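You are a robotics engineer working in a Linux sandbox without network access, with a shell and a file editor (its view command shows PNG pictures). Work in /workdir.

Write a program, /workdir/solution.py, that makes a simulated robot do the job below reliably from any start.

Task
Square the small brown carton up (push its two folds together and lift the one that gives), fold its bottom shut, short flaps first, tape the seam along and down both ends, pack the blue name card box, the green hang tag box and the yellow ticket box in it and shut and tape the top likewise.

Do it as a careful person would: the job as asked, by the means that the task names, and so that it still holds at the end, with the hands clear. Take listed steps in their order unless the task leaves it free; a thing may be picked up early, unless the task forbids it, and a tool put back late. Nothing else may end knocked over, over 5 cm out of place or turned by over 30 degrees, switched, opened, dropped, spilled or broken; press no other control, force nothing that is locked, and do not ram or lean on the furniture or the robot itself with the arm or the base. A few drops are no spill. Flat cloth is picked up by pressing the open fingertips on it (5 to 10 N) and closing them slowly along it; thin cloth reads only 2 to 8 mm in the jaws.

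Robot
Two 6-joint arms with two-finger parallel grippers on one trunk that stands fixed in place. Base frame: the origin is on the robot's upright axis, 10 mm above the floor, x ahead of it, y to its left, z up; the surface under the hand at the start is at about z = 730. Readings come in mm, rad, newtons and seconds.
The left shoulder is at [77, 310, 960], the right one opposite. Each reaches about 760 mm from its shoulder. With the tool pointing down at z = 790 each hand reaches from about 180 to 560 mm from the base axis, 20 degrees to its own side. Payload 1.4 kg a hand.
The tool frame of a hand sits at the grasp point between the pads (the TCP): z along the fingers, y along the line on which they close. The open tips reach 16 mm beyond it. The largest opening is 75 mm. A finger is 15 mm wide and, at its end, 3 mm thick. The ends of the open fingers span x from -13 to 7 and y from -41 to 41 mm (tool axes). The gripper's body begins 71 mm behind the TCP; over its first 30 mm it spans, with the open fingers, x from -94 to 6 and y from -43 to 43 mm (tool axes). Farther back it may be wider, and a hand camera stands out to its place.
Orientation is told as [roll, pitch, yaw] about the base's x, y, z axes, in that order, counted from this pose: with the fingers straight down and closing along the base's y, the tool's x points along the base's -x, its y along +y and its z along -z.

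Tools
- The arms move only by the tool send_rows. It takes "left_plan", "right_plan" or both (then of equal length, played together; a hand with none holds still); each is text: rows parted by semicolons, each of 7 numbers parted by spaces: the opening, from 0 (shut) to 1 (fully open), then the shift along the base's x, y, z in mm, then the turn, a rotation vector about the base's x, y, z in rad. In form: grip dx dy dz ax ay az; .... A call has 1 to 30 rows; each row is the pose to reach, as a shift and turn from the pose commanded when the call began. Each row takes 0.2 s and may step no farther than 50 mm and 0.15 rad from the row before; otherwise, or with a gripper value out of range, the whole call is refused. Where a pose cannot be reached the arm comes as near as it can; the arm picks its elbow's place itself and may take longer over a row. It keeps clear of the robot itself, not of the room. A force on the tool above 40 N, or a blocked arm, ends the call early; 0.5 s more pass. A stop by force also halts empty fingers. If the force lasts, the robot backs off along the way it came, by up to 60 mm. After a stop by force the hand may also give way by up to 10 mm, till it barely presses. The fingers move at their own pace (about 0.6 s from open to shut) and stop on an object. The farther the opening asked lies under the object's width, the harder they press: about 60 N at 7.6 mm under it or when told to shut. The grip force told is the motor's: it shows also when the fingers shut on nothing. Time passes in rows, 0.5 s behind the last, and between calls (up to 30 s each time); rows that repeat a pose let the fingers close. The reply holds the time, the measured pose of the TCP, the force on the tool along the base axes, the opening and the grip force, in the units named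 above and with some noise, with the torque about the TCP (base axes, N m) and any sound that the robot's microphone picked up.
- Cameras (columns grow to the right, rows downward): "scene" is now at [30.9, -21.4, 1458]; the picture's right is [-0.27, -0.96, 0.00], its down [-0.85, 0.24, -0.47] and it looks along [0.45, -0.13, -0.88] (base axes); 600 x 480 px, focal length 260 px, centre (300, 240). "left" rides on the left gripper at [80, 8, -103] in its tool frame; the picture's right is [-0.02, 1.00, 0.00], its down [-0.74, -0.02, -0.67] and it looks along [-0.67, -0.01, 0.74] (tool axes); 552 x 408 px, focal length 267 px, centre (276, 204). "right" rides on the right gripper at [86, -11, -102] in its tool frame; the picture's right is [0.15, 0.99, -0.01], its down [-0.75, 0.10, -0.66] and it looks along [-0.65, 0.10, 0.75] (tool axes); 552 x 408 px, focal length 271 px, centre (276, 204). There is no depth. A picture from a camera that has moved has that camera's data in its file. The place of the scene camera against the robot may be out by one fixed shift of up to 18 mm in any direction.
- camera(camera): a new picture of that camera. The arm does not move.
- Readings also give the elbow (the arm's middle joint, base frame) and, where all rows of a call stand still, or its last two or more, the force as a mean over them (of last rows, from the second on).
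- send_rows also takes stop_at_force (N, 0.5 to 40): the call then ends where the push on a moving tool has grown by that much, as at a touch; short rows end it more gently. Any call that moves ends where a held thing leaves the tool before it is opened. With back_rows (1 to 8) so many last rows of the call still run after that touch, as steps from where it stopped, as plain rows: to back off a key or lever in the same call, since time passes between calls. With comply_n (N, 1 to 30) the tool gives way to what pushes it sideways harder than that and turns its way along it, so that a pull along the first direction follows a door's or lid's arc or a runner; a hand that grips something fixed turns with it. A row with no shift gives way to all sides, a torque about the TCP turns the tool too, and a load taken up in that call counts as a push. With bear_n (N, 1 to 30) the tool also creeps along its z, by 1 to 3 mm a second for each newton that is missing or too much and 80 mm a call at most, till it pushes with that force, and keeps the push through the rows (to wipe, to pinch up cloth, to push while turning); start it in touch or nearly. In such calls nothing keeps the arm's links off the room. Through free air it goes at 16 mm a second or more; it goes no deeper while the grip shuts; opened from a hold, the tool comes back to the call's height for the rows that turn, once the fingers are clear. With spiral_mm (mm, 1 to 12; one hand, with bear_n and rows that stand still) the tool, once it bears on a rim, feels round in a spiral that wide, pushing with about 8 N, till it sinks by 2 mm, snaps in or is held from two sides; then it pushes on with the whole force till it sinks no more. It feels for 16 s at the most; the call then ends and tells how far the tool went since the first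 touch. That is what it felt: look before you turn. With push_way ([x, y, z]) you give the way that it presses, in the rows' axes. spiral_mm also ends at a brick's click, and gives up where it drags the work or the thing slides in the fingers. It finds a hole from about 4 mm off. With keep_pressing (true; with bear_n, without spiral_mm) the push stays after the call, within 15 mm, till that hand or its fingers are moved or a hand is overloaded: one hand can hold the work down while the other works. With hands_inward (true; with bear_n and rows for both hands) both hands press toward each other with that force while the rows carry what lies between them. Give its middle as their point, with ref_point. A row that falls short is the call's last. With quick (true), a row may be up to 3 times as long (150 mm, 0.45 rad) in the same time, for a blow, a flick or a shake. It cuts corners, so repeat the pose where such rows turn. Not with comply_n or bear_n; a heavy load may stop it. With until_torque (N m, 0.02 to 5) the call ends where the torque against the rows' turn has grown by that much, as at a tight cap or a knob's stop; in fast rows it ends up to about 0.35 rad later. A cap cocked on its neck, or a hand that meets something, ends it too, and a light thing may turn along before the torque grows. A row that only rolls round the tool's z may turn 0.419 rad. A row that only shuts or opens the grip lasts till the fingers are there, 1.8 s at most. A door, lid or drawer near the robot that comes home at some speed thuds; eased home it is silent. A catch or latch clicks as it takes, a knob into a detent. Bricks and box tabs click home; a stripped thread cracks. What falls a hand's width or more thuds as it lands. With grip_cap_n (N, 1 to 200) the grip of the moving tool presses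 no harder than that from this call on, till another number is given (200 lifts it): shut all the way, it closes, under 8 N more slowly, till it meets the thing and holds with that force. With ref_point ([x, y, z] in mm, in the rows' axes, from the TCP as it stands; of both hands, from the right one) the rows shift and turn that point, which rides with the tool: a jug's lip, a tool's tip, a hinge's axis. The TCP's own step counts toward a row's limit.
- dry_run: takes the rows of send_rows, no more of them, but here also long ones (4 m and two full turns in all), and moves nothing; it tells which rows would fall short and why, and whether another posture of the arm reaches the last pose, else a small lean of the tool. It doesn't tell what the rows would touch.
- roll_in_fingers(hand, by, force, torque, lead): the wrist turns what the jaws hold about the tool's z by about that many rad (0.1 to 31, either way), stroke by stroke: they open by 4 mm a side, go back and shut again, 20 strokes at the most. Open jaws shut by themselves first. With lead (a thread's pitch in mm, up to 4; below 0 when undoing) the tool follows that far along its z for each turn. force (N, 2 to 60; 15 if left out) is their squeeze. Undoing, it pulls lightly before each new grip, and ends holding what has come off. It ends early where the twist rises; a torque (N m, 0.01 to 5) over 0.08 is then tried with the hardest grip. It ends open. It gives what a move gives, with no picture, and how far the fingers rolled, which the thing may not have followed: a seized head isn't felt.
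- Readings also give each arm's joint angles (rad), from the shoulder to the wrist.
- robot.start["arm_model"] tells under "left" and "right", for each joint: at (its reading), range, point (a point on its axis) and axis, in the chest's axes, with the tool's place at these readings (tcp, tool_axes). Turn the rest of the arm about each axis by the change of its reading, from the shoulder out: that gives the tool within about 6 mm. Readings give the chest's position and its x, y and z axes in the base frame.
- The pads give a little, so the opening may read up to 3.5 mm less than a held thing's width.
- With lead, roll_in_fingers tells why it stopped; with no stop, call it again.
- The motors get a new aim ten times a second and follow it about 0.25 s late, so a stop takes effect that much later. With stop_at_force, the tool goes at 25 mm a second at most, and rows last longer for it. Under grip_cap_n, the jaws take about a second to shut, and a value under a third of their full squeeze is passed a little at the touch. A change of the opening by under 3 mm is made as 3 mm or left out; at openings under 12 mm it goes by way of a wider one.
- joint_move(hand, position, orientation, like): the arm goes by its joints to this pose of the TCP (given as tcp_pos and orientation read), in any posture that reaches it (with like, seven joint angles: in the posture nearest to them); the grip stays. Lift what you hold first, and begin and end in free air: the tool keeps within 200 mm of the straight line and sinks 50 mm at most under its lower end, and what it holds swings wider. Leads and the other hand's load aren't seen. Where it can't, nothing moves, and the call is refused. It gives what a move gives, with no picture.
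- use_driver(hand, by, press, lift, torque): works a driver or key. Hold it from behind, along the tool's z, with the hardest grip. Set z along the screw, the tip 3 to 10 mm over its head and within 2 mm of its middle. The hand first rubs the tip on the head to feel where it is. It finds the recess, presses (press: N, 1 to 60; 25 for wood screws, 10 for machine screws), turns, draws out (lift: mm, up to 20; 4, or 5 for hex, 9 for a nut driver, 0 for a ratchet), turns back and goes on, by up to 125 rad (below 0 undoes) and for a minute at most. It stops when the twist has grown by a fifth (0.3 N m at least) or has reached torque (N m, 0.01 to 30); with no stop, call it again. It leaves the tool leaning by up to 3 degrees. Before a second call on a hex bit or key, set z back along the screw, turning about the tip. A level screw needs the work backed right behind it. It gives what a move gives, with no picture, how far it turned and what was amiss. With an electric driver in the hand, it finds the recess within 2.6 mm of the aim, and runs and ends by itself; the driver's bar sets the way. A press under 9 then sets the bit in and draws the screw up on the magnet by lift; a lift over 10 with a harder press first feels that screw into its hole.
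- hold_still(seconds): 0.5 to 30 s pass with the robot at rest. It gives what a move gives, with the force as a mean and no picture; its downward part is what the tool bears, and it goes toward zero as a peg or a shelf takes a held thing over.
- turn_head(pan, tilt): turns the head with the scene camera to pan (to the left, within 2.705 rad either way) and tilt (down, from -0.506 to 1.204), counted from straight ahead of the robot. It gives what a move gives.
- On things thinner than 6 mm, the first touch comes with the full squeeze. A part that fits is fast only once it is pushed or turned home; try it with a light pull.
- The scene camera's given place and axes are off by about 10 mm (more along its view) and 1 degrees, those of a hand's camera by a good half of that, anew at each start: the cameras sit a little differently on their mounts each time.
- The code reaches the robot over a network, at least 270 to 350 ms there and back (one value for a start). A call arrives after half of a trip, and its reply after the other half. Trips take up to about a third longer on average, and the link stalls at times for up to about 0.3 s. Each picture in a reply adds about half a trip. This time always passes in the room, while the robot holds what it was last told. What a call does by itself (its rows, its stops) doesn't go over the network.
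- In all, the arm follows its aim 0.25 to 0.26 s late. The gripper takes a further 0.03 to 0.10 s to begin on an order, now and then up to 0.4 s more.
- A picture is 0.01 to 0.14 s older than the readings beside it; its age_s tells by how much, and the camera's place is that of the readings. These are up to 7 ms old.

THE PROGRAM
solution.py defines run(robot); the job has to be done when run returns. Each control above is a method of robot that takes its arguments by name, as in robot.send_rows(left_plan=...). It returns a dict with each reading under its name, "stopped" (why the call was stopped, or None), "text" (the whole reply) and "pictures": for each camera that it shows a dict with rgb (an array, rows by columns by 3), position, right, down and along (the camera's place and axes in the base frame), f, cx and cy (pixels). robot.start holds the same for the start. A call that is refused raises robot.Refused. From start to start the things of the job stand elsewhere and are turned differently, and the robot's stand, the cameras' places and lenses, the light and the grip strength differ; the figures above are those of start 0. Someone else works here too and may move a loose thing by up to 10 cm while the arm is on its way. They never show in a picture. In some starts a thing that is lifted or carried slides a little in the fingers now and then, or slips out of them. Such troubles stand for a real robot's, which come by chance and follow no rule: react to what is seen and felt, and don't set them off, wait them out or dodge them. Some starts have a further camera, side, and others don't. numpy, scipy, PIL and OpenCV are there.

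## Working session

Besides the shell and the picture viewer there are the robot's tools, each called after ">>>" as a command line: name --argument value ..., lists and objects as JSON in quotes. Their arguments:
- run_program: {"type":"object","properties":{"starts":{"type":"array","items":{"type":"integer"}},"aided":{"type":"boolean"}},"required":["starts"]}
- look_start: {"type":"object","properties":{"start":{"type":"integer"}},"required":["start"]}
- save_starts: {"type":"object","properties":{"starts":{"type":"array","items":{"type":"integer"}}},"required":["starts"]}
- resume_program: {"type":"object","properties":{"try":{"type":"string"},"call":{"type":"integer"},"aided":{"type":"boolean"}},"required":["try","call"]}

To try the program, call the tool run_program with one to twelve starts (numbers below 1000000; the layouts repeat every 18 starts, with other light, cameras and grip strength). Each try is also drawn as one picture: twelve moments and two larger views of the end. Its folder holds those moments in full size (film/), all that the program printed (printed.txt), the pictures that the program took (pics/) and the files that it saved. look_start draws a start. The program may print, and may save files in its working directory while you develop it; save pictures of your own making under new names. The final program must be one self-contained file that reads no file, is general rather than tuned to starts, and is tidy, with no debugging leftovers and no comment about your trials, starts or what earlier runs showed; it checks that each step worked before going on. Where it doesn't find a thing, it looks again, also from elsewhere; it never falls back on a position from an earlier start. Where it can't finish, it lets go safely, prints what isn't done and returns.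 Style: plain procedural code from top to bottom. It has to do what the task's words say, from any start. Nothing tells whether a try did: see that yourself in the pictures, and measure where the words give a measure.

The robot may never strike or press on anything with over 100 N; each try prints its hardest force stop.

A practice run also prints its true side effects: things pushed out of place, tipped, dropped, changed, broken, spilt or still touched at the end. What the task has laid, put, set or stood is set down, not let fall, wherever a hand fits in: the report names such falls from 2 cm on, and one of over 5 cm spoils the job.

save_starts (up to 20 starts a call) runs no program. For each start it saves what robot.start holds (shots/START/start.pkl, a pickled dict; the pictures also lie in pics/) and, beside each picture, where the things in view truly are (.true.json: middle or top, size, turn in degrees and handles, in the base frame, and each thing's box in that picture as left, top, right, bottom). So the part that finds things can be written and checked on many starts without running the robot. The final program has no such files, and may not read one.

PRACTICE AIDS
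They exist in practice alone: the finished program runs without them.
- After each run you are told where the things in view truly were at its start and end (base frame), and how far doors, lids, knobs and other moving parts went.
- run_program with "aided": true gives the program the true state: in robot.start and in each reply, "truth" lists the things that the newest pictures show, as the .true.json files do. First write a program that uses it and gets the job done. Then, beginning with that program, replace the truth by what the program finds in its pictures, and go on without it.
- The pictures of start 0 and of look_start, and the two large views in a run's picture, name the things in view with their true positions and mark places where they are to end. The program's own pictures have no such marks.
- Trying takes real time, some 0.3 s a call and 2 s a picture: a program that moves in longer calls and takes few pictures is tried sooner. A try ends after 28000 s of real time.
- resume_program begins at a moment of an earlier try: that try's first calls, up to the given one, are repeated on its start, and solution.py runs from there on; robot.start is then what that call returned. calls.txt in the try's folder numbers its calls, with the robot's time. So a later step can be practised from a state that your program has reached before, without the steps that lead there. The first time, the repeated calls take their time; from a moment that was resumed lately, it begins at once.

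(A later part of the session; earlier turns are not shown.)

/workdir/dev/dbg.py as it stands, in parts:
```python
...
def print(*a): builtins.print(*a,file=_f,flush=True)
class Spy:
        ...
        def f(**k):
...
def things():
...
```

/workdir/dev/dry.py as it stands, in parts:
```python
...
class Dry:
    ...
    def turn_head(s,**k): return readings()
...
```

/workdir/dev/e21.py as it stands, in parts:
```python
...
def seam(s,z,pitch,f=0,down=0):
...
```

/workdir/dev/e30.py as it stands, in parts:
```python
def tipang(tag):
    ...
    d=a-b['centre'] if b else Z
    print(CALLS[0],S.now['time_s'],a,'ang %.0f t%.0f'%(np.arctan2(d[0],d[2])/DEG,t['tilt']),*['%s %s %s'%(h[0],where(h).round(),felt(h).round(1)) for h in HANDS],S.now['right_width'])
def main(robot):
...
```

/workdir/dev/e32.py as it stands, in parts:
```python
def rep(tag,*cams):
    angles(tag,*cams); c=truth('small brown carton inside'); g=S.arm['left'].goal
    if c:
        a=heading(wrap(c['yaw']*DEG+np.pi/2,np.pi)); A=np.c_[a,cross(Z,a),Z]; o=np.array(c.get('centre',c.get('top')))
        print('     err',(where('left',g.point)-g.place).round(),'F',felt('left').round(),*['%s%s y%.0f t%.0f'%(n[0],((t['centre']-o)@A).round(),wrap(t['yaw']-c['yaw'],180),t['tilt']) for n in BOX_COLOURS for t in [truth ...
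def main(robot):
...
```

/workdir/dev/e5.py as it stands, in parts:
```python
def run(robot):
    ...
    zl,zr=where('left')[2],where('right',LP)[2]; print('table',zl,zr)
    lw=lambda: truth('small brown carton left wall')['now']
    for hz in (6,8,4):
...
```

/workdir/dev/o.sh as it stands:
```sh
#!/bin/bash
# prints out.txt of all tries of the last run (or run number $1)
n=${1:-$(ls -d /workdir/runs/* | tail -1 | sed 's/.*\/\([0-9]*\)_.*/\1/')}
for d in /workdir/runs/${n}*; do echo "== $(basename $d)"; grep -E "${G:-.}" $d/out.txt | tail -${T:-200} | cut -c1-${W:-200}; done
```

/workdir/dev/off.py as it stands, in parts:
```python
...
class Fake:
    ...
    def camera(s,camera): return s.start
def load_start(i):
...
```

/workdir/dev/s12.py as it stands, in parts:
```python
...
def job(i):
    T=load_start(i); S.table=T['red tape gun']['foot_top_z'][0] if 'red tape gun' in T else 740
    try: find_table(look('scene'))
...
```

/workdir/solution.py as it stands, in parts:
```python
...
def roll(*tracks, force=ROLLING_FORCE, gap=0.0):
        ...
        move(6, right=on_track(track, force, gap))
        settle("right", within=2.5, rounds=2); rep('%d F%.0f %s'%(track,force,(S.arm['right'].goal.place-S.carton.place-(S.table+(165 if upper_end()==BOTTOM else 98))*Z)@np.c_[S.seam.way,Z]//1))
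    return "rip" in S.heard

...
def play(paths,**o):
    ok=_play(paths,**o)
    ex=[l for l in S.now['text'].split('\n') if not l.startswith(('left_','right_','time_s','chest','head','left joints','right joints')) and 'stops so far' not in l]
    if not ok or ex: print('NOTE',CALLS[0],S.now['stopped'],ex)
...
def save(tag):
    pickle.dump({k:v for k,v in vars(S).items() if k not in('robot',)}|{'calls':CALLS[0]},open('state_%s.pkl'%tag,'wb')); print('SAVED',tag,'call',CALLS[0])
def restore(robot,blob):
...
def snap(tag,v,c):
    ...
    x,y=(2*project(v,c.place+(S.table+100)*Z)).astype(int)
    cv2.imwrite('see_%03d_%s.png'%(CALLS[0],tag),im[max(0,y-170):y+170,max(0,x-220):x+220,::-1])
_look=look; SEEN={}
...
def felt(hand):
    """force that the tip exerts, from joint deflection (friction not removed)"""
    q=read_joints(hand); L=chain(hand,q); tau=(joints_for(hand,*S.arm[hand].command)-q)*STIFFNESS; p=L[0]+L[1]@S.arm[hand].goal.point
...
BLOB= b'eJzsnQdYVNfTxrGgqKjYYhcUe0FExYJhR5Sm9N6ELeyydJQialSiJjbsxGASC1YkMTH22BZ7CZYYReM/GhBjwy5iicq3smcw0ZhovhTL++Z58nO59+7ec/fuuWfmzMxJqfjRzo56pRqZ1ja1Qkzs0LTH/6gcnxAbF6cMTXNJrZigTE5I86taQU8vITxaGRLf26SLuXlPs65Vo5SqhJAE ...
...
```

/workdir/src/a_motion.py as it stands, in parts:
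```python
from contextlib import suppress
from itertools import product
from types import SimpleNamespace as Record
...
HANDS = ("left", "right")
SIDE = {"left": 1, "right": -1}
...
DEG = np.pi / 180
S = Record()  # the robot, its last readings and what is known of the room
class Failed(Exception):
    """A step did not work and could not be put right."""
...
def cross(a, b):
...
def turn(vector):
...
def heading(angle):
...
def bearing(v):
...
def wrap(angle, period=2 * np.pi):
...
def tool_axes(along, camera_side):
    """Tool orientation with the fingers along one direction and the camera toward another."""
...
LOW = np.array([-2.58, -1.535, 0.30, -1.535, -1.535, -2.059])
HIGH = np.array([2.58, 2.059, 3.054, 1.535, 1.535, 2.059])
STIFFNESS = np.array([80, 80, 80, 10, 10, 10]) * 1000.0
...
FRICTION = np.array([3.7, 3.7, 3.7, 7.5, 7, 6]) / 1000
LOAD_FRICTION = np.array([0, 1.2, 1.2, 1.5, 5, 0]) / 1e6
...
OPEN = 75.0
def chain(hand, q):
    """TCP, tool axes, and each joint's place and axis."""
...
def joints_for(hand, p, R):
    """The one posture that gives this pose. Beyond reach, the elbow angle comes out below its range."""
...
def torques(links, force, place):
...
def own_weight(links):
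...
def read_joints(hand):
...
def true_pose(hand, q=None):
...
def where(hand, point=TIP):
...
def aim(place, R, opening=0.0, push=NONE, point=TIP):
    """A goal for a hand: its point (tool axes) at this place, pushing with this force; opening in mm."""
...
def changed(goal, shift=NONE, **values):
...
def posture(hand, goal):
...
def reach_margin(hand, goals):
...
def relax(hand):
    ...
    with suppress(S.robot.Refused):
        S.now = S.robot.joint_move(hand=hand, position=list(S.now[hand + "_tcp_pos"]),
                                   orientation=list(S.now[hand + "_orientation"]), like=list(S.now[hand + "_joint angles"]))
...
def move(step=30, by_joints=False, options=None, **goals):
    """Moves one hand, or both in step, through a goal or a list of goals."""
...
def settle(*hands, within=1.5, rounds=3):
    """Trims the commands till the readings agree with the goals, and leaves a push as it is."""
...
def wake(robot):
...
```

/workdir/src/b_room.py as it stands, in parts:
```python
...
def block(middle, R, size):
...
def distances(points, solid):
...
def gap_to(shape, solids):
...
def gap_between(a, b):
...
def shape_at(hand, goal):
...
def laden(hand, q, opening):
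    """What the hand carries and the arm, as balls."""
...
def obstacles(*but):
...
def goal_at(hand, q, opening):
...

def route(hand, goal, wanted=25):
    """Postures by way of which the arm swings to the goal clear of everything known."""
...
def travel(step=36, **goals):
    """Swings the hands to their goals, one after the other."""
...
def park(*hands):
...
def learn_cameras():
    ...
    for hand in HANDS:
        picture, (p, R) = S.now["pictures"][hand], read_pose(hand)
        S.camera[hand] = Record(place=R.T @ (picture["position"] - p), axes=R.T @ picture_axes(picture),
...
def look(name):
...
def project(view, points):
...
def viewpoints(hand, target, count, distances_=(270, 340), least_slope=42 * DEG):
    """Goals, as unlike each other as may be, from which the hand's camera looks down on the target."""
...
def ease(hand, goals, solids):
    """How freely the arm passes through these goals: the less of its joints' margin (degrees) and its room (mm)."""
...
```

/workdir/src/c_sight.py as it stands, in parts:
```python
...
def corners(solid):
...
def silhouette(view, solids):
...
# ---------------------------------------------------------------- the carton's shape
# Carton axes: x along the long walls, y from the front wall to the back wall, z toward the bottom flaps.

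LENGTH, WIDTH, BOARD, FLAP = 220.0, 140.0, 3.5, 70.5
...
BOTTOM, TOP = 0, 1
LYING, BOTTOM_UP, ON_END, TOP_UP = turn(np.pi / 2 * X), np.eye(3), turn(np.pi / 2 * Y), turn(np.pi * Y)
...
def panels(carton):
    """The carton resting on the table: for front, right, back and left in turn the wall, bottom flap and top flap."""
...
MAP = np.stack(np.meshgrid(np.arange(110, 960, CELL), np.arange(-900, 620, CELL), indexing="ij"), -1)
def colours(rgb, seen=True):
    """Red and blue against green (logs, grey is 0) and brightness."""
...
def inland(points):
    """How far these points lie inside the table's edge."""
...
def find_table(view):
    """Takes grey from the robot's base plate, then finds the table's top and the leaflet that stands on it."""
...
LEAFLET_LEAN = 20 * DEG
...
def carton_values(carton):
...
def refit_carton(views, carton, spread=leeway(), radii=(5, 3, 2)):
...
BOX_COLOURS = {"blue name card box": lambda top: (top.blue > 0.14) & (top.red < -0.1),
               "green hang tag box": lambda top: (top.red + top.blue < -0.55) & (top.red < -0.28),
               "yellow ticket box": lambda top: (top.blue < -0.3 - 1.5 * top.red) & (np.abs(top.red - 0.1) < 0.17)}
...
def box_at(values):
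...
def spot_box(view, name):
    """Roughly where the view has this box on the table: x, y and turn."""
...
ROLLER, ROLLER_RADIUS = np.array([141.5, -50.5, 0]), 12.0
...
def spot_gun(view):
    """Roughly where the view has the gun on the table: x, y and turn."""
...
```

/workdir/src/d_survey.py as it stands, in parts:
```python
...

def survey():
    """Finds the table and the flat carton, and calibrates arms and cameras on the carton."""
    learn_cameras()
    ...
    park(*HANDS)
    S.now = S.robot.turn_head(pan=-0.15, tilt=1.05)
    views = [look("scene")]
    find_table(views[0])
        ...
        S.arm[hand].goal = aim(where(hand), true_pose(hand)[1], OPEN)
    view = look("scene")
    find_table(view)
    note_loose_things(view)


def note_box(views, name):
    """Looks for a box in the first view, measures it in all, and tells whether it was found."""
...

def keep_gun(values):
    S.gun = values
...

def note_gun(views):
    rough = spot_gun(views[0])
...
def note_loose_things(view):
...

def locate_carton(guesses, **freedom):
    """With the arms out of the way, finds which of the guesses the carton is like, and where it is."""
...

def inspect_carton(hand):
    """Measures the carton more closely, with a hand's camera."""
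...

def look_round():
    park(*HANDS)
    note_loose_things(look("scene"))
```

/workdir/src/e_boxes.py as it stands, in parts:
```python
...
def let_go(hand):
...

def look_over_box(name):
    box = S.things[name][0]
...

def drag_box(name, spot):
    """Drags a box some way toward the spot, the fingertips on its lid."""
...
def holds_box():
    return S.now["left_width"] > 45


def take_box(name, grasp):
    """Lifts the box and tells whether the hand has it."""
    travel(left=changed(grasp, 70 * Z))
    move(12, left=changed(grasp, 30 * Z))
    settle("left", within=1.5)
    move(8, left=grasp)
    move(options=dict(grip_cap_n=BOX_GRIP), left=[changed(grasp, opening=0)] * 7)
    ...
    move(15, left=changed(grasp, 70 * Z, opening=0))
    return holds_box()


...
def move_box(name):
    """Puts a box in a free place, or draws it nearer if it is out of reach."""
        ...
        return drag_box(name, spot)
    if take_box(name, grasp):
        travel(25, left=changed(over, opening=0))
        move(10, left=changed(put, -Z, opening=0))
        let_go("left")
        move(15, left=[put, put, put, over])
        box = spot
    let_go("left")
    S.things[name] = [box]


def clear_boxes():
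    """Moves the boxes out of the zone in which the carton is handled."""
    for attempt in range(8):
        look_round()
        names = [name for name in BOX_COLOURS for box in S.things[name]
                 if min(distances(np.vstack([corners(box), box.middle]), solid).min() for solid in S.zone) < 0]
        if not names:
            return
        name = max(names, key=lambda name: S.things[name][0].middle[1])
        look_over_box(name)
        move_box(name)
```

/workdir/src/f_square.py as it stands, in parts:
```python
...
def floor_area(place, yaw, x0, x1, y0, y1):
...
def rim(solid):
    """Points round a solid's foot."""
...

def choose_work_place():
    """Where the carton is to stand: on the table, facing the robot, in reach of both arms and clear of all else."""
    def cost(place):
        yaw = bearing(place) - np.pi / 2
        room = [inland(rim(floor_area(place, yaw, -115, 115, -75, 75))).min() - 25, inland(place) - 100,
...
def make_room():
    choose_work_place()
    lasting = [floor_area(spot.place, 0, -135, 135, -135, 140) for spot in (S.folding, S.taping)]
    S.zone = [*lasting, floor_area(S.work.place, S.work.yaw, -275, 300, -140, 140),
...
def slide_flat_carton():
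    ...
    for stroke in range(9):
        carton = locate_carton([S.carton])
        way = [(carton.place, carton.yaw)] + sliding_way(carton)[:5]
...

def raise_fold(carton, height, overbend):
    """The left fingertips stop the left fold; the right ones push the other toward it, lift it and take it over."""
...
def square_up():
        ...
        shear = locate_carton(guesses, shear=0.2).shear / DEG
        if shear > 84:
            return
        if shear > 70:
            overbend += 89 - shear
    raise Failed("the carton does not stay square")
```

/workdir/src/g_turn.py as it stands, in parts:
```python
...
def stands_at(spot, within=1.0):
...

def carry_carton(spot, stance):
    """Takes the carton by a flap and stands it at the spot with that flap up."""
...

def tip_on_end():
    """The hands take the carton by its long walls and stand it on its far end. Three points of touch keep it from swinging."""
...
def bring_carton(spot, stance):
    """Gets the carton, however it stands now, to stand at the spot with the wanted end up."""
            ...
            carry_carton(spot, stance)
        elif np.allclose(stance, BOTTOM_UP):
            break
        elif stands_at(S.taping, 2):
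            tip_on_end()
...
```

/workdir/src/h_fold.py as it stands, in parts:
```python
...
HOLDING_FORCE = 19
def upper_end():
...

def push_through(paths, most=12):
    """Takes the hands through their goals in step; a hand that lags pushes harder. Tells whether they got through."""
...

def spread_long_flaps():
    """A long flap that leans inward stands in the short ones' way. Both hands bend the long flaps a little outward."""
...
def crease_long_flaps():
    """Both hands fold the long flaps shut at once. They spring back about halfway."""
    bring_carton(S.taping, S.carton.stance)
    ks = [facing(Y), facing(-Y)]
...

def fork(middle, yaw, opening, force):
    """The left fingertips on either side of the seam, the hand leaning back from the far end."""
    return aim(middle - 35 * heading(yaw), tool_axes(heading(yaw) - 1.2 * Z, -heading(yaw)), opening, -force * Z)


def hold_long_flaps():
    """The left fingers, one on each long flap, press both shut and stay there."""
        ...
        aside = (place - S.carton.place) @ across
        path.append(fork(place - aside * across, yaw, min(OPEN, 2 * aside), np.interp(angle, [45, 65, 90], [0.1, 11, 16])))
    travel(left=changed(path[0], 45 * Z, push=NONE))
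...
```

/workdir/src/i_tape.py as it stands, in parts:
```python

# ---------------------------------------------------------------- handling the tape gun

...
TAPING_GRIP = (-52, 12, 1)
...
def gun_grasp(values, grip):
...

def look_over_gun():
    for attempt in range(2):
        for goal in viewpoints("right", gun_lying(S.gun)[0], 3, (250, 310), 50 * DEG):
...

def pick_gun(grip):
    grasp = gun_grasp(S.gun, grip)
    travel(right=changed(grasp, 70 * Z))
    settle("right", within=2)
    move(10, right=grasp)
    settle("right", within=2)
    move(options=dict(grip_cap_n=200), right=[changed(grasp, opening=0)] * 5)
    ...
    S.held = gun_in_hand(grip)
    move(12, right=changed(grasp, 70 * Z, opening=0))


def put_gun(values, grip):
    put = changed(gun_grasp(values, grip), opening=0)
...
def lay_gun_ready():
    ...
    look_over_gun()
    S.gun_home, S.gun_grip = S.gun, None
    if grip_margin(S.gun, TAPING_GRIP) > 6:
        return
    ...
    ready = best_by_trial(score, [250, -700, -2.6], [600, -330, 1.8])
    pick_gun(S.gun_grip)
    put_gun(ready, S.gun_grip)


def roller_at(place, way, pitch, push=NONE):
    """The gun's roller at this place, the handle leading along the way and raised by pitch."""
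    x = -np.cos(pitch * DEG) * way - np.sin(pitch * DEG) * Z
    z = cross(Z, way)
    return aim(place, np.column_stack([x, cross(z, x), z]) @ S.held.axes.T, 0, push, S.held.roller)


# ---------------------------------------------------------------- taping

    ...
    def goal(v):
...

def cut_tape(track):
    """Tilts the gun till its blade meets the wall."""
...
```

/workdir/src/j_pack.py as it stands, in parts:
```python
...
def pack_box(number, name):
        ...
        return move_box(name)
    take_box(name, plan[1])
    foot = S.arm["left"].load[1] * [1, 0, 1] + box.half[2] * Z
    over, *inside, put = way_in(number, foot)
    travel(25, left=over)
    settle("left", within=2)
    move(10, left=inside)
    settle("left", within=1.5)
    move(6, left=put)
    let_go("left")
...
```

```bash
cd /workdir && cat > dev/s14.py <<'E'
exec(open('dev/off.py').read())
from multiprocessing import Pool
def strained(hand, goal):
    q = posture(hand, goal)
    return goal_at(hand, q + torques(chain(hand, q), goal.push, goal.place) / STIFFNESS, goal.opening)
def terms(v,h,sw=0,sl=1.2):
    place,yaw=np.r_[v[:2],0],v[2]; E={}
    def low(k,x): E[k]=min(E.get(k,99),x)
    S.held=gun_in_hand(TAPING_GRIP); S.arm['right'].carried=np.c_[S.held.roller+(GUN_BALLS[:,:3]-ROLLER)@S.held.axes.T,GUN_BALLS[:,3]]
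    SH=[]; S.seam=Record(top=place+(S.table+h)*Z,way=-heading(yaw)); tr=obstacles(*S.things)
    for i,g in enumerate([on_track(-END-52,gap=8),on_track(-END-30),on_track(-END,gap=8),on_track(-41),on_track(TOP_END),on_track(END+30,gap=8),on_track(END+57),on_track(END+57,steeper=12)]):
        q=posture('right',g); sh=laden('right',q,22); SH.append(sh); m=np.minimum(q-LOW,HIGH-q)
        low('j%d@%d'%(m.argmin(),i),m.min()/DEG); low('reach%d'%i,32*(q[2]-.24)*abs(q[2]-.24))
        low('trunk',gap_to(sh[:-8],tr)); low('self',(gap_between(sh[:-16],sh[-8:])-5)/2)
    u=heading(yaw); w=heading(yaw-sw*DEG); g=aim(S.seam.top-35*u,tool_axes(w-sl*Z,-w),38,-19*Z); s=strained('left',g)
    low('forkR',reach_margin('left',[g,s])/DEG); low('forkT',gap_to(shape_at('left',s)[:-8],tr)); low('arms',gap_between(shape_at('left',s),np.vstack([x[13:] for x in SH[:4]]))-20); low('gun',gap_between(shape_at('left',g),SH[3][:13]))
    return E
load_start(0); S.table=740
for h in (165,98):
  for x in (420,435,450,465):
    for y,yaw in ((55,-4),):
      for sw in ((0,) if h>100 else (0,20,35)):
        E=terms([x,y,yaw*DEG],h,sw); print(h,x,y,sw,{k:round(v) for k,v in E.items() if v<22})
E
python3 dev/s14.py
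```

```text
165 420 55 0 {'reach0': 21, 'trunk': 20, 'reach1': 20, 'j2@5': 21, 'j2@6': 20, 'gun': 19}
165 435 55 0 {'reach0': 15, 'reach1': 13, 'j2@5': 21, 'j2@6': 21, 'gun': 19}
165 450 55 0 {'reach0': 8, 'reach1': 7, 'reach2': 20, 'j2@5': 22, 'j2@6': 22, 'gun': 19}
165 465 55 0 {'j2@0': 8, 'reach0': 1, 'j2@1': 3, 'reach1': 0, 'reach2': 14, 'gun': 19}
98 420 55 0 {'trunk': 12, 'j2@4': 18, 'j2@5': 13, 'j2@6': 13, 'j2@7': 18, 'forkT': -10, 'gun': 19}
98 420 55 20 {'trunk': 12, 'j2@4': 18, 'j2@5': 13, 'j2@6': 13, 'j2@7': 18, 'forkT': -2, 'gun': 11}
98 420 55 35 {'trunk': 12, 'j2@4': 18, 'j2@5': 13, 'j2@6': 13, 'j2@7': 18, 'forkT': 15, 'gun': 5}
98 435 55 0 {'j2@4': 19, 'j2@5': 13, 'j2@6': 14, 'j2@7': 20, 'forkT': 3, 'gun': 19}
98 435 55 20 {'j2@4': 19, 'j2@5': 13, 'j2@6': 14, 'j2@7': 20, 'forkT': 11, 'gun': 11}
98 435 55 35 {'j2@4': 19, 'j2@5': 13, 'j2@6': 14, 'j2@7': 20, 'gun': 5}
98 450 55 0 {'reach0': 19, 'reach1': 19, 'j2@4': 20, 'j2@5': 14, 'j2@6': 15, 'j2@7': 21, 'forkT': 16, 'gun': 19}
98 450 55 20 {'reach0': 19, 'reach1': 19, 'j2@4': 20, 'j2@5': 14, 'j2@6': 15, 'j2@7': 21, 'gun': 11}
98 450 55 35 {'reach0': 19, 'reach1': 19, 'j2@4': 20, 'j2@5': 14, 'j2@6': 15, 'j2@7': 21, 'gun': 5}
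98 465 55 0 {'reach0': 12, 'reach1': 12, 'j2@4': 21, 'j2@5': 15, 'j2@6': 16, 'gun': 19}
98 465 55 20 {'reach0': 12, 'reach1': 12, 'j2@4': 21, 'j2@5': 15, 'j2@6': 16, 'gun': 11}
98 465 55 35 {'reach0': 12, 'reach1': 12, 'j2@4': 21, 'j2@5': 15, 'j2@6': 16, 'gun': 5}
```

```bash
cd /workdir && python3 - <<'E'
def sub(f,a,b,n=1):
    s=open(f).read(); assert s.count(a)>=1,(f,a); open(f,'w').write(s.replace(a,b) if n==0 else s.replace(a,b,n))
sub('src/h_fold.py','''def fork(middle, yaw, opening, force):
    """The left fingertips on either side of the seam, the hand leaning back from the far end."""
    return aim(middle - 35 * heading(yaw), tool_axes(heading(yaw) - 1.2 * Z, -heading(yaw)), opening, -force * Z)
''','''def fork(middle, yaw, swivel, span, force):
    """The left fingertips on either side of the seam, the hand leaning back from the far end."""
    lean = heading(yaw - swivel)
    return aim(middle - 35 * heading(yaw), tool_axes(lean - 1.2 * Z, -lean), min(OPEN, span / np.cos(swivel)), -force * Z)
''')
sub('src/h_fold.py','''fork(place - aside * across, yaw, min(OPEN, 2 * aside), np.interp(angle, [45, 65, 90], [0.1, 11, 16])))''','''fork(place - aside * across, yaw, S.taping[upper_end()].swivel, 2 * aside,
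                         np.interp(angle, [45, 65, 90], [0.1, 11, 16])))''')
sub('src/h_fold.py','bring_carton(S.taping, S.carton.stance)','bring_carton(S.taping[upper_end()], S.carton.stance)')
sub('src/g_turn.py','stands_at(S.taping, 2)','stands_at(S.taping[BOTTOM], 2)')
sub('src/f_square.py','(S.folding, S.taping)','(S.folding, *S.taping)')
sub('src/b_room.py','''def route(hand''','''def strained(hand, goal):
    """The pose that is commanded for a goal's push."""
    q = posture(hand, goal)
    return goal_at(hand, q + torques(chain(hand, q), goal.push, goal.place) / STIFFNESS, goal.opening)


def route(hand''')
E
cat > src/k_places.py <<'E'

# ---------------------------------------------------------------- choosing where to work

def choose_taping_place(height):
    """Where the carton stands end on, so that the gun gets round it and the left hand onto its flaps."""
    S.held = gun_in_hand(TAPING_GRIP)
    trunk, leaflet = obstacles(*S.things), S.things["leaflet"]

    def score(values):
        place, yaw, swivel = np.r_[values[:2], 0], values[2], values[3]
        S.seam = Record(top=place + (S.table + height) * Z, way=-heading(yaw))
        track = [on_track(t, gap=8) for t in (-END - 52, -END - 30, -END, END + 30)] + [on_track(END + 57, steeper=6)]
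        gun = [np.c_[g.place + (GUN_BALLS[:, :3] - ROLLER) @ (g.R @ S.held.axes).T, GUN_BALLS[:, 3]] for g in track]
        right_arm = [shape_at("right", goal) for goal in track]
        holding = strained("left", fork(S.seam.top, yaw, swivel, 38, HOLDING_FORCE))
        left_arm = shape_at("left", holding)
        reaching = np.vstack(gun + [shape[:-8] for shape in right_arm])
        room = np.array([reach_margin("right", track) / DEG, reach_margin("left", [holding]) / DEG,
                         gap_to(reaching, trunk), gap_to(left_arm[:-8], trunk), gap_to(reaching, leaflet) / 2,
                         gap_between(left_arm, np.vstack(right_arm[:3])) - 22, 30 - swivel / DEG / 2,
                         inland(rim(floor_area(place, yaw, -114, 114, -20, 20))).min() / 2 + 6])
        return -np.log(np.exp(-np.maximum(room, -150) / 3).sum())

    x, y, yaw, swivel = best_by_trial(score, [390, -120, -0.55, 0], [490, 110, 0.1, 0.6])
    return Record(place=np.array([x, y, 0]), yaw=yaw, swivel=swivel)
E
cat > dev/s15.py <<'E'
exec(open('dev/off.py').read())
from multiprocessing import Pool
def true_leaflet(T):
    t=T['leaflet']; R=turn((t['yaw']+90)*DEG*Z); foot=np.r_[t['centre'][:2],S.table]-R[:,0]*t['size'][1]/2; slant=R@turn(LEAFLET_LEAN*Y)
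    S.things["leaflet"] = [block(foot + slant @ [10, 0, 145], slant, [30, 440, 290]), block(foot + R @ [145, 0, 130], R, [100, 440, 260])]
def job(i):
    T=load_start(i); S.table=T['leaflet']['foot_top_z'][0]
    try: find_table(look('scene'))
    except Failed as e: pass
    true_leaflet(T); o=[i]
    _exp=np.exp
    for h in (165,98):
        s=choose_taping_place(h)
        o+=[s.place[:2].round(),round(s.yaw/DEG),round(s.swivel/DEG),ROOM[0]]
    L=S.things['leaflet'][0]
    return o+['edge',MAP[np.argmax(S.inland[:,315]>0),0,0],'leaf',(L.middle+L.R@[-10,210,-145])[:2].round()]
ROOM=[0]
_b=best_by_trial
def best_by_trial(score,lo,hi):
    v=_b(score,lo,hi); import sys
    def tr(f,e,a):
        if f.f_code.co_name=='score' and e=='return': ROOM[0]=np.minimum(f.f_locals['room'],99).astype(int)
    sys.setprofile(tr); score(v); sys.setprofile(None); return v
import time; t=time.time()
with Pool() as P:
    for r in P.map(job,range(18)): print(*r)
print(time.time()-t)
E
python3 dev/s15.py
```

```text
multiprocessing.pool.RemoteTraceback: 
"""
Traceback (most recent call last):
  File "/workdir/dev/s15.py", line 7, in job
    T=load_start(i); S.table=T['leaflet']['foot_top_z'][0]
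                             ~^^^^^^^^^^^
KeyError: 'leaflet'
"""

The above exception was the direct cause of the following exception:

Traceback (most recent call last):
  File "/workdir/dev/s15.py", line 26, in <module>
    for r in P.map(job,range(18)): print(*r)
             ~~~~~^^^^^^^^^^^^^^^
KeyError: 'leaflet'
```

```bash
cd /workdir && python3 - <<'E'
def sub(f,a,b,n=1):
    s=open(f).read(); assert s.count(a)>=1,(f,a); open(f,'w').write(s.replace(a,b) if n==0 else s.replace(a,b,n))
def cut(f,a,b,new=''):
    s=open(f).read(); i=s.index(a); j=s.index(b,i) if b else len(s); open(f,'w').write(s[:i]+new+s[j:])
f='src/d_survey.py'
sub(f,'def survey():','''def turn_head(pan=-0.15):
    S.now = S.robot.turn_head(pan=pan, tilt=1.05)


def survey():''')
sub(f,'    S.now = S.robot.turn_head(pan=-0.15, tilt=1.05)\n    views','    turn_head()\n    views')
sub(f,'''    view = look("scene")
    find_table(view)
    note_loose_things(view)
''','''    find_table(look("scene"))
    look_round("tape gun", *BOX_COLOURS)
''')
cut(f,'def note_box','def keep_gun')
cut(f,'def note_gun','def locate_carton','''def measure(view, name, rough):
    """Fits a box or the gun to the view, notes where it is, and tells whether it is there."""
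    radii = (8, 5, 3, 2) if view.name in HANDS else (4, 3, 2)
    values, share = (refit_box if name in BOX_COLOURS else refit_gun)([view], rough, radii)
    if share > 0.3 and name in BOX_COLOURS:
        S.things[name] = [box_at(values)]
    elif share > 0.3:
        keep_gun(values)
    return share > 0.3


def note(view, name):
    rough = spot_box(view, name) if name in BOX_COLOURS else spot_gun(view)
    return rough is not None and measure(view, name, rough)


def hand_for(name):
    return "left" if name in BOX_COLOURS else "right"


def note_from_near(name, target, count):
    hand = hand_for(name)
    ranges = (200, 260) if name in BOX_COLOURS else (250, 310)
    for goal in (viewpoints(hand, target, count, ranges, 52 * DEG) or viewpoints(hand, target, count))[::-SIDE[hand]]:
        travel(**{hand: goal})
        if note(look(hand), name):
            return True
    return False


def search(name):
    """Looks for a thing with the head turned to either side, then with a hand's camera."""
    for pan in (0.4, -0.7):
        turn_head(pan)
        view = look("scene")
        turn_head()
        if note(view, name):
            return
    if not any(note_from_near(name, np.array([x, y * SIDE[hand_for(name)], S.table]), 1)
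               for x, y in ((330, 420), (560, 380), (560, 120), (330, 150))):
        raise Failed(f"the {name} is not found")


def look_round(*names):
    park(*HANDS)
    view = look("scene")
    for name in [name for name in names if not note(view, name)]:
        search(name)


def look_over(name):
    """Measures a box or the gun from nearby, with a hand's camera."""
    if name not in S.things or not note_from_near(name, S.things[name][0].middle, 3):
        look_round(name)
        note_from_near(name, S.things[name][0].middle, 3)
    return S.things[name][0]


def still_there(name):
    """Tells whether the hand over a box or the gun sees it where it was."""
    known = S.things[name][0]
    rough = np.r_[known.middle[:2], bearing(known.R[:, 0])] if name in BOX_COLOURS else S.gun
    return measure(look(hand_for(name)), name, rough) and np.linalg.norm(S.things[name][0].middle - known.middle) < 8


''')
cut(f,'''

def look_round():''',None)
f='src/e_boxes.py'
cut(f,'def look_over_box','def drag_box')
sub(f,'''    travel(left=changed(grasp, 70 * Z))
    move(12''','''    travel(left=changed(grasp, 70 * Z))
    if not still_there(name):
        return False
    move(12''')
sub(f,'''    return holds_box()
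''','''    if not holds_box():
        drop_grip("left")
    return holds_box()


def drop_grip(hand):
    let_go(hand)
    move(**{hand: changed(S.arm[hand].goal, opening=30)})
''')
cut(f,'''    if take_box(name, grasp):''',None,'''    if take_box(name, grasp):
        travel(25, left=changed(over, opening=0))
        if not (holds_box() and move(10, left=changed(put, -Z, opening=0)) or holds_box()):
            return drop_grip("left")
        let_go("left")
        move(15, left=[put, put, put, over])
        S.things[name] = [spot]


def clear_boxes():
    """Moves the boxes out of the zone in which the carton is handled."""
    for attempt in range(10):
        names = [name for name in BOX_COLOURS for box in S.things[name]
                 if min(distances(np.vstack([corners(box), box.middle]), solid).min() for solid in S.zone) < 0]
        if not names:
            return
        name = max(names, key=lambda name: S.things[name][0].middle[1])
        look_over(name)
        move_box(name)
        look_round(*BOX_COLOURS)
''')
f='src/i_tape.py'
cut(f,'def look_over_gun','def pick_gun')
sub(f,'''    grasp = gun_grasp(S.gun, grip)
    travel(right=changed(grasp, 70 * Z))
    settle("right", within=2)
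    move(10, right=grasp)
''','''    for attempt in range(4):
        travel(right=changed(gun_grasp(S.gun, grip), 70 * Z))
        if still_there("tape gun"):
            break
        look_over("tape gun")
    grasp = gun_grasp(S.gun, grip)
    move(10, right=changed(grasp, 45 * Z))
    settle("right", within=2)
    move(10, right=grasp)
''')
sub(f,'''    move(12, right=changed(grasp, 70 * Z, opening=0))
''','''    move(12, right=changed(grasp, 70 * Z, opening=0))
    if S.now["right_width"] < 15:
        raise Failed("the tape gun is not in the hand")
''')
sub(f,'    look_over_gun()\n','    look_over("tape gun")\n')
sub(f,'''    pick_gun(S.gun_grip)
    put_gun(ready, S.gun_grip)
''','''    pick_gun(S.gun_grip)
    S.gun_home = S.gun
    put_gun(ready, S.gun_grip)


def put_gun_back():
    if S.gun_grip:
        look_over("tape gun")
        pick_gun(S.gun_grip)
        put_gun(S.gun_home, S.gun_grip)
    park(*HANDS)
''')
sub(f,'    S.gun_home, S.gun_grip = S.gun, None\n','    S.gun_grip = None\n')
open(f,'a').write('''

def shut_and_tape():
    look_over("tape gun")
    pick_gun(TAPING_GRIP)
    hold_long_flaps()
    tape_seam()
    put_gun(S.gun, TAPING_GRIP)
    locate_carton([S.carton])
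''')
for f in ('d_survey','f_square','i_tape'): sub('src/%s.py'%f,'"gun"','"tape gun"',0)
f='src/j_pack.py'
sub(f,'look_over_box(','look_over(')
sub(f,'''    take_box(name, plan[1])
''','''    if not take_box(name, plan[1]):
        return False
''')
sub(f,'''    travel(25, left=over)
''','''    travel(25, left=over)
    if not holds_box():
        drop_grip("left")
        return True
''')
open(f,'a').write('''

def seen_inside(views, name):
    mouth = block(S.carton.place + (S.table + 160) * Z, turn(S.carton.yaw * Z), [LENGTH - 20, WIDTH - 20, 0])
    return max(np.vdot(silhouette(view, [mouth]), BOX_COLOURS[name](colours(view.rgb))) for view in views) > 150


def pack(name):
    for attempt in range(9):
        if pack_box(list(BOX_COLOURS).index(name), name) and seen_inside(inspect_carton("left"), name):
            return
    raise Failed(f"the {name} does not get into the carton")
''')
sub('src/f_square.py','''    choose_work_place()
    lasting''','''    choose_work_place()
    S.folding = Record(place=np.array([418.0, 20, 0]), yaw=-np.pi / 2)
    S.taping = [choose_taping_place(height) for height in (165, 98)]
    lasting''')
sub('src/f_square.py','''        if shear > 84:
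            return
        if shear > 70:
            overbend += 89 - shear
''','''        if shear > 74:
            return
''')
E
cat > src/m_run.py <<'E'

# ---------------------------------------------------------------- the job

def stand_up():
    bring_carton(S.folding, BOTTOM_UP)


def turn_over():
    bring_carton(S.folding, TOP_UP)
    inspect_carton("left")


STEPS = [("finding the things", survey),
         ("making room", make_room),
         ("laying the flat carton ready", slide_flat_carton),
         ("squaring the carton up", square_up),
         ("standing it bottom up", stand_up),
         ("folding the short bottom flaps", fold_short_flaps),
         ("folding the long bottom flaps", crease_long_flaps),
         ("laying the tape gun ready", lay_gun_ready),
         ("taping the bottom", shut_and_tape),
         ("turning the carton over", turn_over),
         *((f"packing the {name}", partial(pack, name)) for name in BOX_COLOURS),
         ("folding the short top flaps", fold_short_flaps),
         ("folding the long top flaps", crease_long_flaps),
         ("taping the top", shut_and_tape),
         ("putting the tape gun back", put_gun_back)]
E
sed -i 's/^from itertools/from functools import partial\nfrom itertools/' src/a_motion.py
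cat > dev/ed.py <<'E'
import os
os.chdir('/workdir')
def P(f): return f if '/' in f else [os.path.join('src',x) for x in os.listdir('src') if x.startswith(f+'_')][0]
def sub(f,a,b,n=1):
    f=P(f); s=open(f).read(); assert s.count(a)>=1,(f,a); assert n==0 or s.count(a)==1,('many',f,a); open(f,'w').write(s.replace(a,b))
def cut(f,a,b,new=''):
    f=P(f); s=open(f).read(); i=s.index(a); j=s.index(b,i+1) if b else len(s); open(f,'w').write(s[:i]+new+s[j:])
def fn(f,name,new):
    """replace a whole top-level function"""
    import re
    f=P(f); s=open(f).read(); i=s.index('\ndef %s('%name)+1; m=re.search(r'\n\n\n',s[i:]); j=i+m.start()+1 if m else len(s)
    open(f,'w').write(s[:i]+new.strip('\n')+'\n'+s[j:] if new else s[:i]+s[j+2:])
E
cat > dev/dbg.py <<'E'

# ---- debug layer (development only)
import builtins, pickle, copy, sys, time as _time
np.set_printoptions(precision=2,suppress=True,linewidth=200)
_f=open('out.txt','w'); VERB=[0]; CALLS=[0]
def print(*a): builtins.print(*a,file=_f,flush=True)
def I(v): return '['+' '.join('%.0f'%x for x in np.ravel(v))+']'
class Spy:
    def __init__(s,r): s.r=r; s.start=r.start; s.Refused=r.Refused; s.truth=r.start.get('truth')
    def __getattr__(s,n):
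        def f(**k):
            try: o=getattr(s.r,n)(**k)
            except s.Refused as e: print('REFUSED',n,e); raise
            finally: CALLS[0]+=1
            s.truth=o.get('truth',s.truth)
            if n=='joint_move': print('RELAX',CALLS[0],k['hand'],caller())
            return o
        return f
def caller():
    f=sys._getframe(2); o=[]
    while f and len(o)<2:
        if f.f_code.co_name not in('move','play','<module>','g','<genexpr>','relax','go'): o.append(f.f_code.co_name)
        f=f.f_back
    return '<'.join(o)
def things():
    T=S.robot.truth; return (T['things'] if isinstance(T,dict) else T) or []
def truth(name):
    for t in things():
        if t['name']==name: return t
def pic(c): return S.robot.camera(camera=c)['pictures'][c]
def state():
    o=[]
    for t in things():
        n=t['name']
        if 'now' in t and 'carton' in n:
            if abs(t['now'])>1.5 and n[-4:]=='flap' and not (abs(t['now']-90)<1.5 and 'bottom' in n and S.carton.taped): o.append(''.join(w[0] for w in n.split()[3:5])+'=%.0f'%t['now'])
            elif n.endswith('back wall'): o.append('sh=%.0f'%(180-t['now']))
            elif n.endswith('left wall'): o.append('sh=%.0f'%t['now'])
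        elif n=='small brown carton': o.append('C%s y%.0f t%.0f'%(I(t['centre']),t['yaw'],t['tilt']))
    return ' '.join(sorted(set(o)))
def angles(tag='',*cams):
    for c in cams if S.robot.truth else (): pic(c)
    print('##',CALLS[0],tag,state())
def hook(name,after=None,before=None):
    f=globals()[name]
    def g(*a,**k):
        if before: before(*a,**k)
        r=f(*a,**k)
        if after: after(r,*a,**k)
        return r
    globals()[name]=g
def _(ok,paths,**o):
    ex=[l for l in S.last_text.split('\n') if not l.startswith(('left_','right_','time_s','chest','head','left joints','right joints')) and 'stops so far' not in l and l.strip('heard: ip,')]
    if not ok or ex: print('NOTE',CALLS[0],caller(),ex)
    for h,p in paths.items():
        g=p[-1]; m=[np.minimum(q-LOW,HIGH-q) for q in (posture(h,x)-S.arm[h].offset for x in p)]; m=np.min(m,0)
        if m.min()<0.01: print('LIMIT',CALLS[0],caller(),h,I(m/DEG))
        if VERB[0]: print('  ',CALLS[0],h[0],I(g.place),'err',(where(h,g.point)-g.place).round(1),'F',I(felt(h)))
hook('play',_)
def save(tag):
    pickle.dump({k:v for k,v in vars(S).items() if k not in('robot',)}|{'calls':CALLS[0]},open('state_%s.pkl'%tag,'wb'))
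def restore(robot,blob):
    import base64,zlib
    d=pickle.loads(zlib.decompress(base64.b64decode(blob))); CALLS[0]=d.pop('calls'); vars(S).update(d); S.robot=robot; S.heard=""
    if isinstance(getattr(S,'taping',0),Record): S.taping.swivel=0; S.taping=[S.taping,choose_taping_place(98)]
def steps(first=None,last=99):
    for i,(n,f) in list(enumerate(STEPS))[getattr(S,'step',0) if first is None else first:last+1]:
        S.step=i; save('%02d'%i); print('STEP',i,n,'call',CALLS[0],'t',S.now['time_s'],'cpu %.0f'%_time.process_time()); f()
    S.step=i+1; save('%02d'%S.step); print('DONE','call',CALLS[0],'t',S.now['time_s'])
def run(robot):
    import traceback
    robot=Spy(robot); _s=robot.send_rows
    def send_rows(**k): o=_s(**k); S.last_text=o['text']; return o
    robot.send_rows=send_rows
    try:
        if 'BLOB' in globals(): restore(robot,BLOB)
        else: wake(robot)
        main(robot)
    except Exception as e:
        print('FAILED',CALLS[0],repr(e),'<'.join('%s:%d'%(x.name,x.lineno) for x in traceback.extract_tb(e.__traceback__)[::-1] if x.name!='g')); save('crash')
        for c in ('scene','left','right'): pic(c)
        angles('crash')
_easiest=easiest
def easiest(hand,plans,*t):
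    plans=list(plans); p=_easiest(hand,plans,*t); e=ease(hand,p,obstacles(*t))
    if e<8: print('   easiest',caller(),hand,'%.0f'%e)
    return p
def snap(tag,v,c):
    im=cv2.resize(v.rgb.astype(np.uint8),None,fx=2,fy=2,interpolation=cv2.INTER_CUBIC)
    for s in panels(c):
        for p in project(v,corners(s)): cv2.circle(im,tuple(np.round(p*2+.5).astype(int)),1,(255,0,0),-1)
    x,y=(2*project(v,c.place+(S.table+100)*Z)).astype(int)
    cv2.imwrite('see_%03d_%s.png'%(CALLS[0],tag),im[max(0,y-170):y+170,max(0,x-220):x+220,::-1])
SEEN={}
hook('look',lambda v,n: SEEN.__setitem__(n,v))
def stance_name(c): return [n for n in ('LYING','BOTTOM_UP','ON_END','TOP_UP') if np.allclose(globals()[n],c.stance)]
def _(c,*a,**k):
    print('SEE',CALLS[0],*stance_name(c),I(c.place[:2]),'yaw %.0f sh %.0f'%(c.yaw/DEG,c.shear/DEG),'%.2f'%refit_carton([SEEN['scene']],c,radii=(2,))[1],'|',state()); snap('c',SEEN['scene'],c)
hook('locate_carton',_)
hook('inspect_carton',lambda v,h: print('INSPECT',I(S.carton.place[:2]),I(carton_values(S.carton)[2:]/DEG),'|',state(),inside()))
def inside():
    c=truth('small brown carton inside')
    if not c: return ''
    a=heading(wrap(c['yaw']*DEG+np.pi/2,np.pi)); A=np.c_[a,cross(Z,a),Z]; o=np.array(c.get('centre',c.get('top')))
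    return ' '.join('%s%s y%.0f t%.0f'%(n[0],I((t['centre']-o)@A),wrap(t['yaw']-c['yaw'],180),t['tilt']) for n in BOX_COLOURS for t in [truth(n)] if t and n not in S.things)
SHARE=[0]
hook('fit',lambda r,*a,**k: SHARE.__setitem__(0,r[1]))
def _(ok,v,n,rough):
    t=truth(n); k=S.things.get(n); p,y=(S.gun[:2],S.gun[2]) if ok and n=='tape gun' else (k[0].middle[:2],bearing(k[0].R[:,0])) if ok else (rough[:2],rough[2])
    t=t or truth('red '+n)
    if v.name!='scene' or not ok: print('  meas',CALLS[0],v.name[0],n.split()[0],'ok' if ok else 'NO','%.2f'%SHARE[0],I(p),'%.0f'%(y/DEG),*(['off',I(p-t['centre'][:2]),'%.0f'%wrap(y/DEG-t['yaw'],180),'t%.0f'%t['tilt']] if t else []))
hook('measure',_)
hook('calibrate',lambda r,*a: print('CAL %.2f'%r,'table %.1f'%S.table,*[I(S.arm[h].offset/DEG*10)+I(S.arm[h].shift) for h in HANDS]))
hook('choose_taping_place',lambda s,h: print('T',I(s.place[:2]),I([s.yaw/DEG,s.swivel/DEG])))
hook('drag_box',before=lambda n,s: print('DRAG',CALLS[0],n,I(S.things[n][0].middle[:2]),I(s.middle[:2])))
hook('take_box',lambda r,n,g: print('TAKE',CALLS[0],n.split()[0],r,S.now['left_width']))
hook('pick_gun',lambda r,g: (print('GUN',CALLS[0],g,S.now['right_width']),save('gun%d'%S.step)))
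hook('seen_inside',lambda r,v,n: print('INSIDE',n,r))
for _n in ('search','spread_long_flaps','tip_on_end','raise_fold','carry_carton'): hook(_n,before=lambda *a,n=_n: print(n.upper(),CALLS[0]))
def _(r,paths,**k): angles('pushed %s %s'%(r,' '.join(I(where(h,S.arm[h].goal.point)-S.arm[h].goal.place)+I(felt(h)) for h in paths)),'scene')
hook('push_through',_)
hook('hold_long_flaps',lambda r: save('held%d'%S.step))
def felt(hand):
    """force that the tip exerts, from joint deflection (friction not removed)"""
    q=read_joints(hand); L=chain(hand,q); tau=(joints_for(hand,*S.arm[hand].command)-q)*STIFFNESS; p=L[0]+L[1]@S.arm[hand].goal.point
    J=np.array([torques(L,e,p) for e in np.eye(3)]).T; w=1/((FRICTION+LOAD_FRICTION*np.abs(own_weight(L)))*STIFFNESS)
    return np.linalg.lstsq(J*w[:,None],tau*w,rcond=None)[0]
def gun_slip():
    t=truth('red tape gun'); p,R=true_pose('right')
    return I((t['centre']-(p+R@(S.held.roller-S.held.axes@ROLLER)))) if t else ''
def rep(tag):
    A=np.column_stack([S.seam.way,cross(Z,S.seam.way),Z]); o=S.carton.place+(S.table+(165 if upper_end()==BOTTOM else 98))*Z
    print('  r',CALLS[0],tag,I((where('right',S.held.roller)-o)@A),S.heard.replace('heard:',''),'|',state(),gun_slip())
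_roll=roll
def roll(*tracks,**k):
    r=_roll(*tracks,**k); rep('%d F%.0f'%(tracks[-1],k.get('force',6.5))); return r
hook('cut_tape',lambda r,t: rep('cut'))
E
cat > dev/full.py <<'E'
def main(robot): steps()
E
cat > dev/e34.py <<'E'
def main(robot): steps(13)
E
dev/b.sh e34 runs/063_start22/state_packed.pkl
```

```text
resume at call 436
```

>>> resume_program --try "063_start22" --call 436 --aided true

```text
start 22: the program ran to its end; ended at 1176 s after 73 calls; force stops 0; side effects: none; picture: runs/065_start22/film.png
truly, at the start (base frame, mm): small brown carton middle [332.0, -135.0, 739.0], turned -93.0 degrees; blue name card box middle [216.0, 116.0, 753.0], turned -56.0 degrees; small brown carton inside top [293.0, -133.0, 810.0], turned -93.0 degrees; green hang tag box middle [467.0, 127.0, 753.0], turned -155.0 degrees; yellow ticket box middle [349.0, 198.0, 753.0], turned 151.0 degrees; small brown carton left bottom flap middle [257.0, -91.0, 745.0], turned to 0.0 degrees (shut 90.0, open 0.0); small brown carton front bottom flap middle [251.0, -131.0, 739.0], turned to 0.0 degrees (shut 90.0, open 0.0); small brown carton left wall middle [334.0, -95.0, 745.0], turned to 2.0 degrees (shut 90.0, open 0.0); small brown carton left top flap middle [412.0, -100.0, 745.0], turned to 0.0 degrees (shut 90.0, open 0.0); small brown carton front top flap middle [413.0, -140.0, 739.0], turned to 0.0 degrees (shut 90.0, open 0.0); small brown carton back bottom flap middle [243.0, -270.0, 747.0], turned to 0.0 degrees (shut 90.0, open 0.0); small brown carton back wall middle [324.0, -275.0, 747.0], turned to 178.0 degrees (shut 90.0, open 0.0); small brown carton back top flap middle [405.0, -280.0, 747.0], turned to 0.0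 degrees (shut 90.0, open 0.0)
truly, at the end (base frame, mm): small brown carton middle [457.0, 170.0, 784.0], turned -17.0 degrees; blue name card box middle [446.0, 127.0, 760.0], turned -18.0 degrees; yellow ticket box middle [435.0, 90.0, 792.0], turned -107.0 degrees; small brown carton front top flap middle [457.0, 172.0, 866.0], turned to -3.5 degrees (shut 90.0, open 0.0); small brown carton right top flap middle [511.0, 76.0, 827.0], turned to 87.9 degrees (shut 90.0, open 0.0); small brown carton front bottom flap middle [446.0, 135.0, 739.0], turned to 90.0 degrees (shut 90.0, open 0.0); small brown carton right wall middle [545.0, 67.0, 784.0], turned to 87.3 degrees (shut 90.0, open 0.0); small brown carton left top flap middle [366.0, 124.0, 829.0], turned to 85.6 degrees (shut 90.0, open 0.0); small brown carton right bottom flap middle [511.0, 76.0, 742.0], turned to 89.7 degrees (shut 90.0, open 0.0); small brown carton back top flap middle [419.0, 28.0, 866.0], turned to -4.5 degrees (shut 90.0, open 0.0); small brown carton left wall middle [332.0, 133.0, 784.0], turned to 87.3 degrees (shut 90.0, open 0.0); small brown carton back wall middle [420.0, 31.0, 784.0], turned to 92.7 degrees (shut 90.0, open 0.0); red tape gun middle [317.0, -535.0, 766.0], turned 18.0 degrees
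truly, parts that move: small brown carton left bottom flap turns from 90 (shut) to 0 (open) degrees: 0 at the start, 0 to 89.9 on the way, 89.7 at the end; small brown carton front bottom flap turns from 90 (shut) to 0 (open) degrees: 0 at the start, 0 to 90 on the way, 90 at the end; small brown carton left wall turns from 90 (shut) to 0 (open) degrees: 2 at the start, 2 to 87.3 on the way, 87.3 at the end; small brown carton left top flap turns from 90 (shut) to 0 (open) degrees: 0 at the start, -1.3 to 156.4 on the way, 85.6 at the end; small brown carton front top flap turns from 90 (shut) to 0 (open) degrees: 0 at the start, -18.5 to 4.2 on the way, -3.5 at the end; small brown carton back bottom flap turns from 90 (shut) to 0 (open) degrees: 0 at the start, 0 to 90.2 on the way, 90 at the end; small brown carton back wall turns from 90 (shut) to 0 (open) degrees: 178 at the start, 92.7 to 178 on the way, 92.7 at the end; small brown carton back top flap turns from 90 (shut) to 0 (open) degrees: 0 at the start, -17.4 to 0 on the way, -4.5 at the end
```

```bash
cd /workdir && dev/o.sh
```

```text
== 065_start22
T [456 110] [-15 16]
STEP 13 folding the short top flaps call 436 t 1008.3 cpu 2
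## 450 pushed False [0 17 2][1 -15 -10] [-0 -21 -1][1 14 -10] C[487 34 784] y-92 t90 ft=4 lt=3 rt=3 sh=87
SEE 454 TOP_UP [422 27] yaw 88 sh 88 0.55 | C[487 34 784] y-92 t90 sh=87
SPREAD_LONG_FLAPS 454
## 464 pushed True [1 0 4][7 -1 -5] [5 -7 -3][-9 1 -3] C[487 34 784] y-92 t90 bt=-17 ft=-18 sh=87
SEE 468 TOP_UP [422 30] yaw 88 sh 86 0.63 | C[487 34 784] y-92 t90 sh=87
## 484 pushed True [-2 0 -4][-0 4 -2] [-1 -2 -1][-0 -4 -2] C[487 34 784] y-92 t90 bt=-5 ft=-6 lt=143 rt=150 sh=87
SEE 489 TOP_UP [422 29] yaw 87 sh 87 0.70 | C[487 34 784] y-92 t90 lt=86 sh=87
STEP 14 folding the long top flaps call 489 t 1129.6 cpu 3
CARRY_CARTON 489
SEE 499 TOP_UP [443 96] yaw 163 sh 89 0.66 | C[457 170 784] y-17 t90 ft=-4 lt=86 sh=87
LIMIT 501 travel<crease_long_flaps left [106 61 40 -14 32 -18]
RELAX 502 left travel<crease_long_flaps
LIMIT 503 travel<crease_long_flaps left [143 60 40 -14 31 -18]
RELAX 504 left travel<crease_long_flaps
LIMIT 505 travel<crease_long_flaps left [143 60 40 -14 32 -18]
RELAX 506 left travel<crease_long_flaps
FAILED 506 Failed('the left arm is held up on its way') travel:437<crease_long_flaps:1628<steps:2046<main:2117<run:2056
## 509 crash C[457 170 784] y-17 t90 bt=-4 ft=-4 lt=86 rt=88 sh=87
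```

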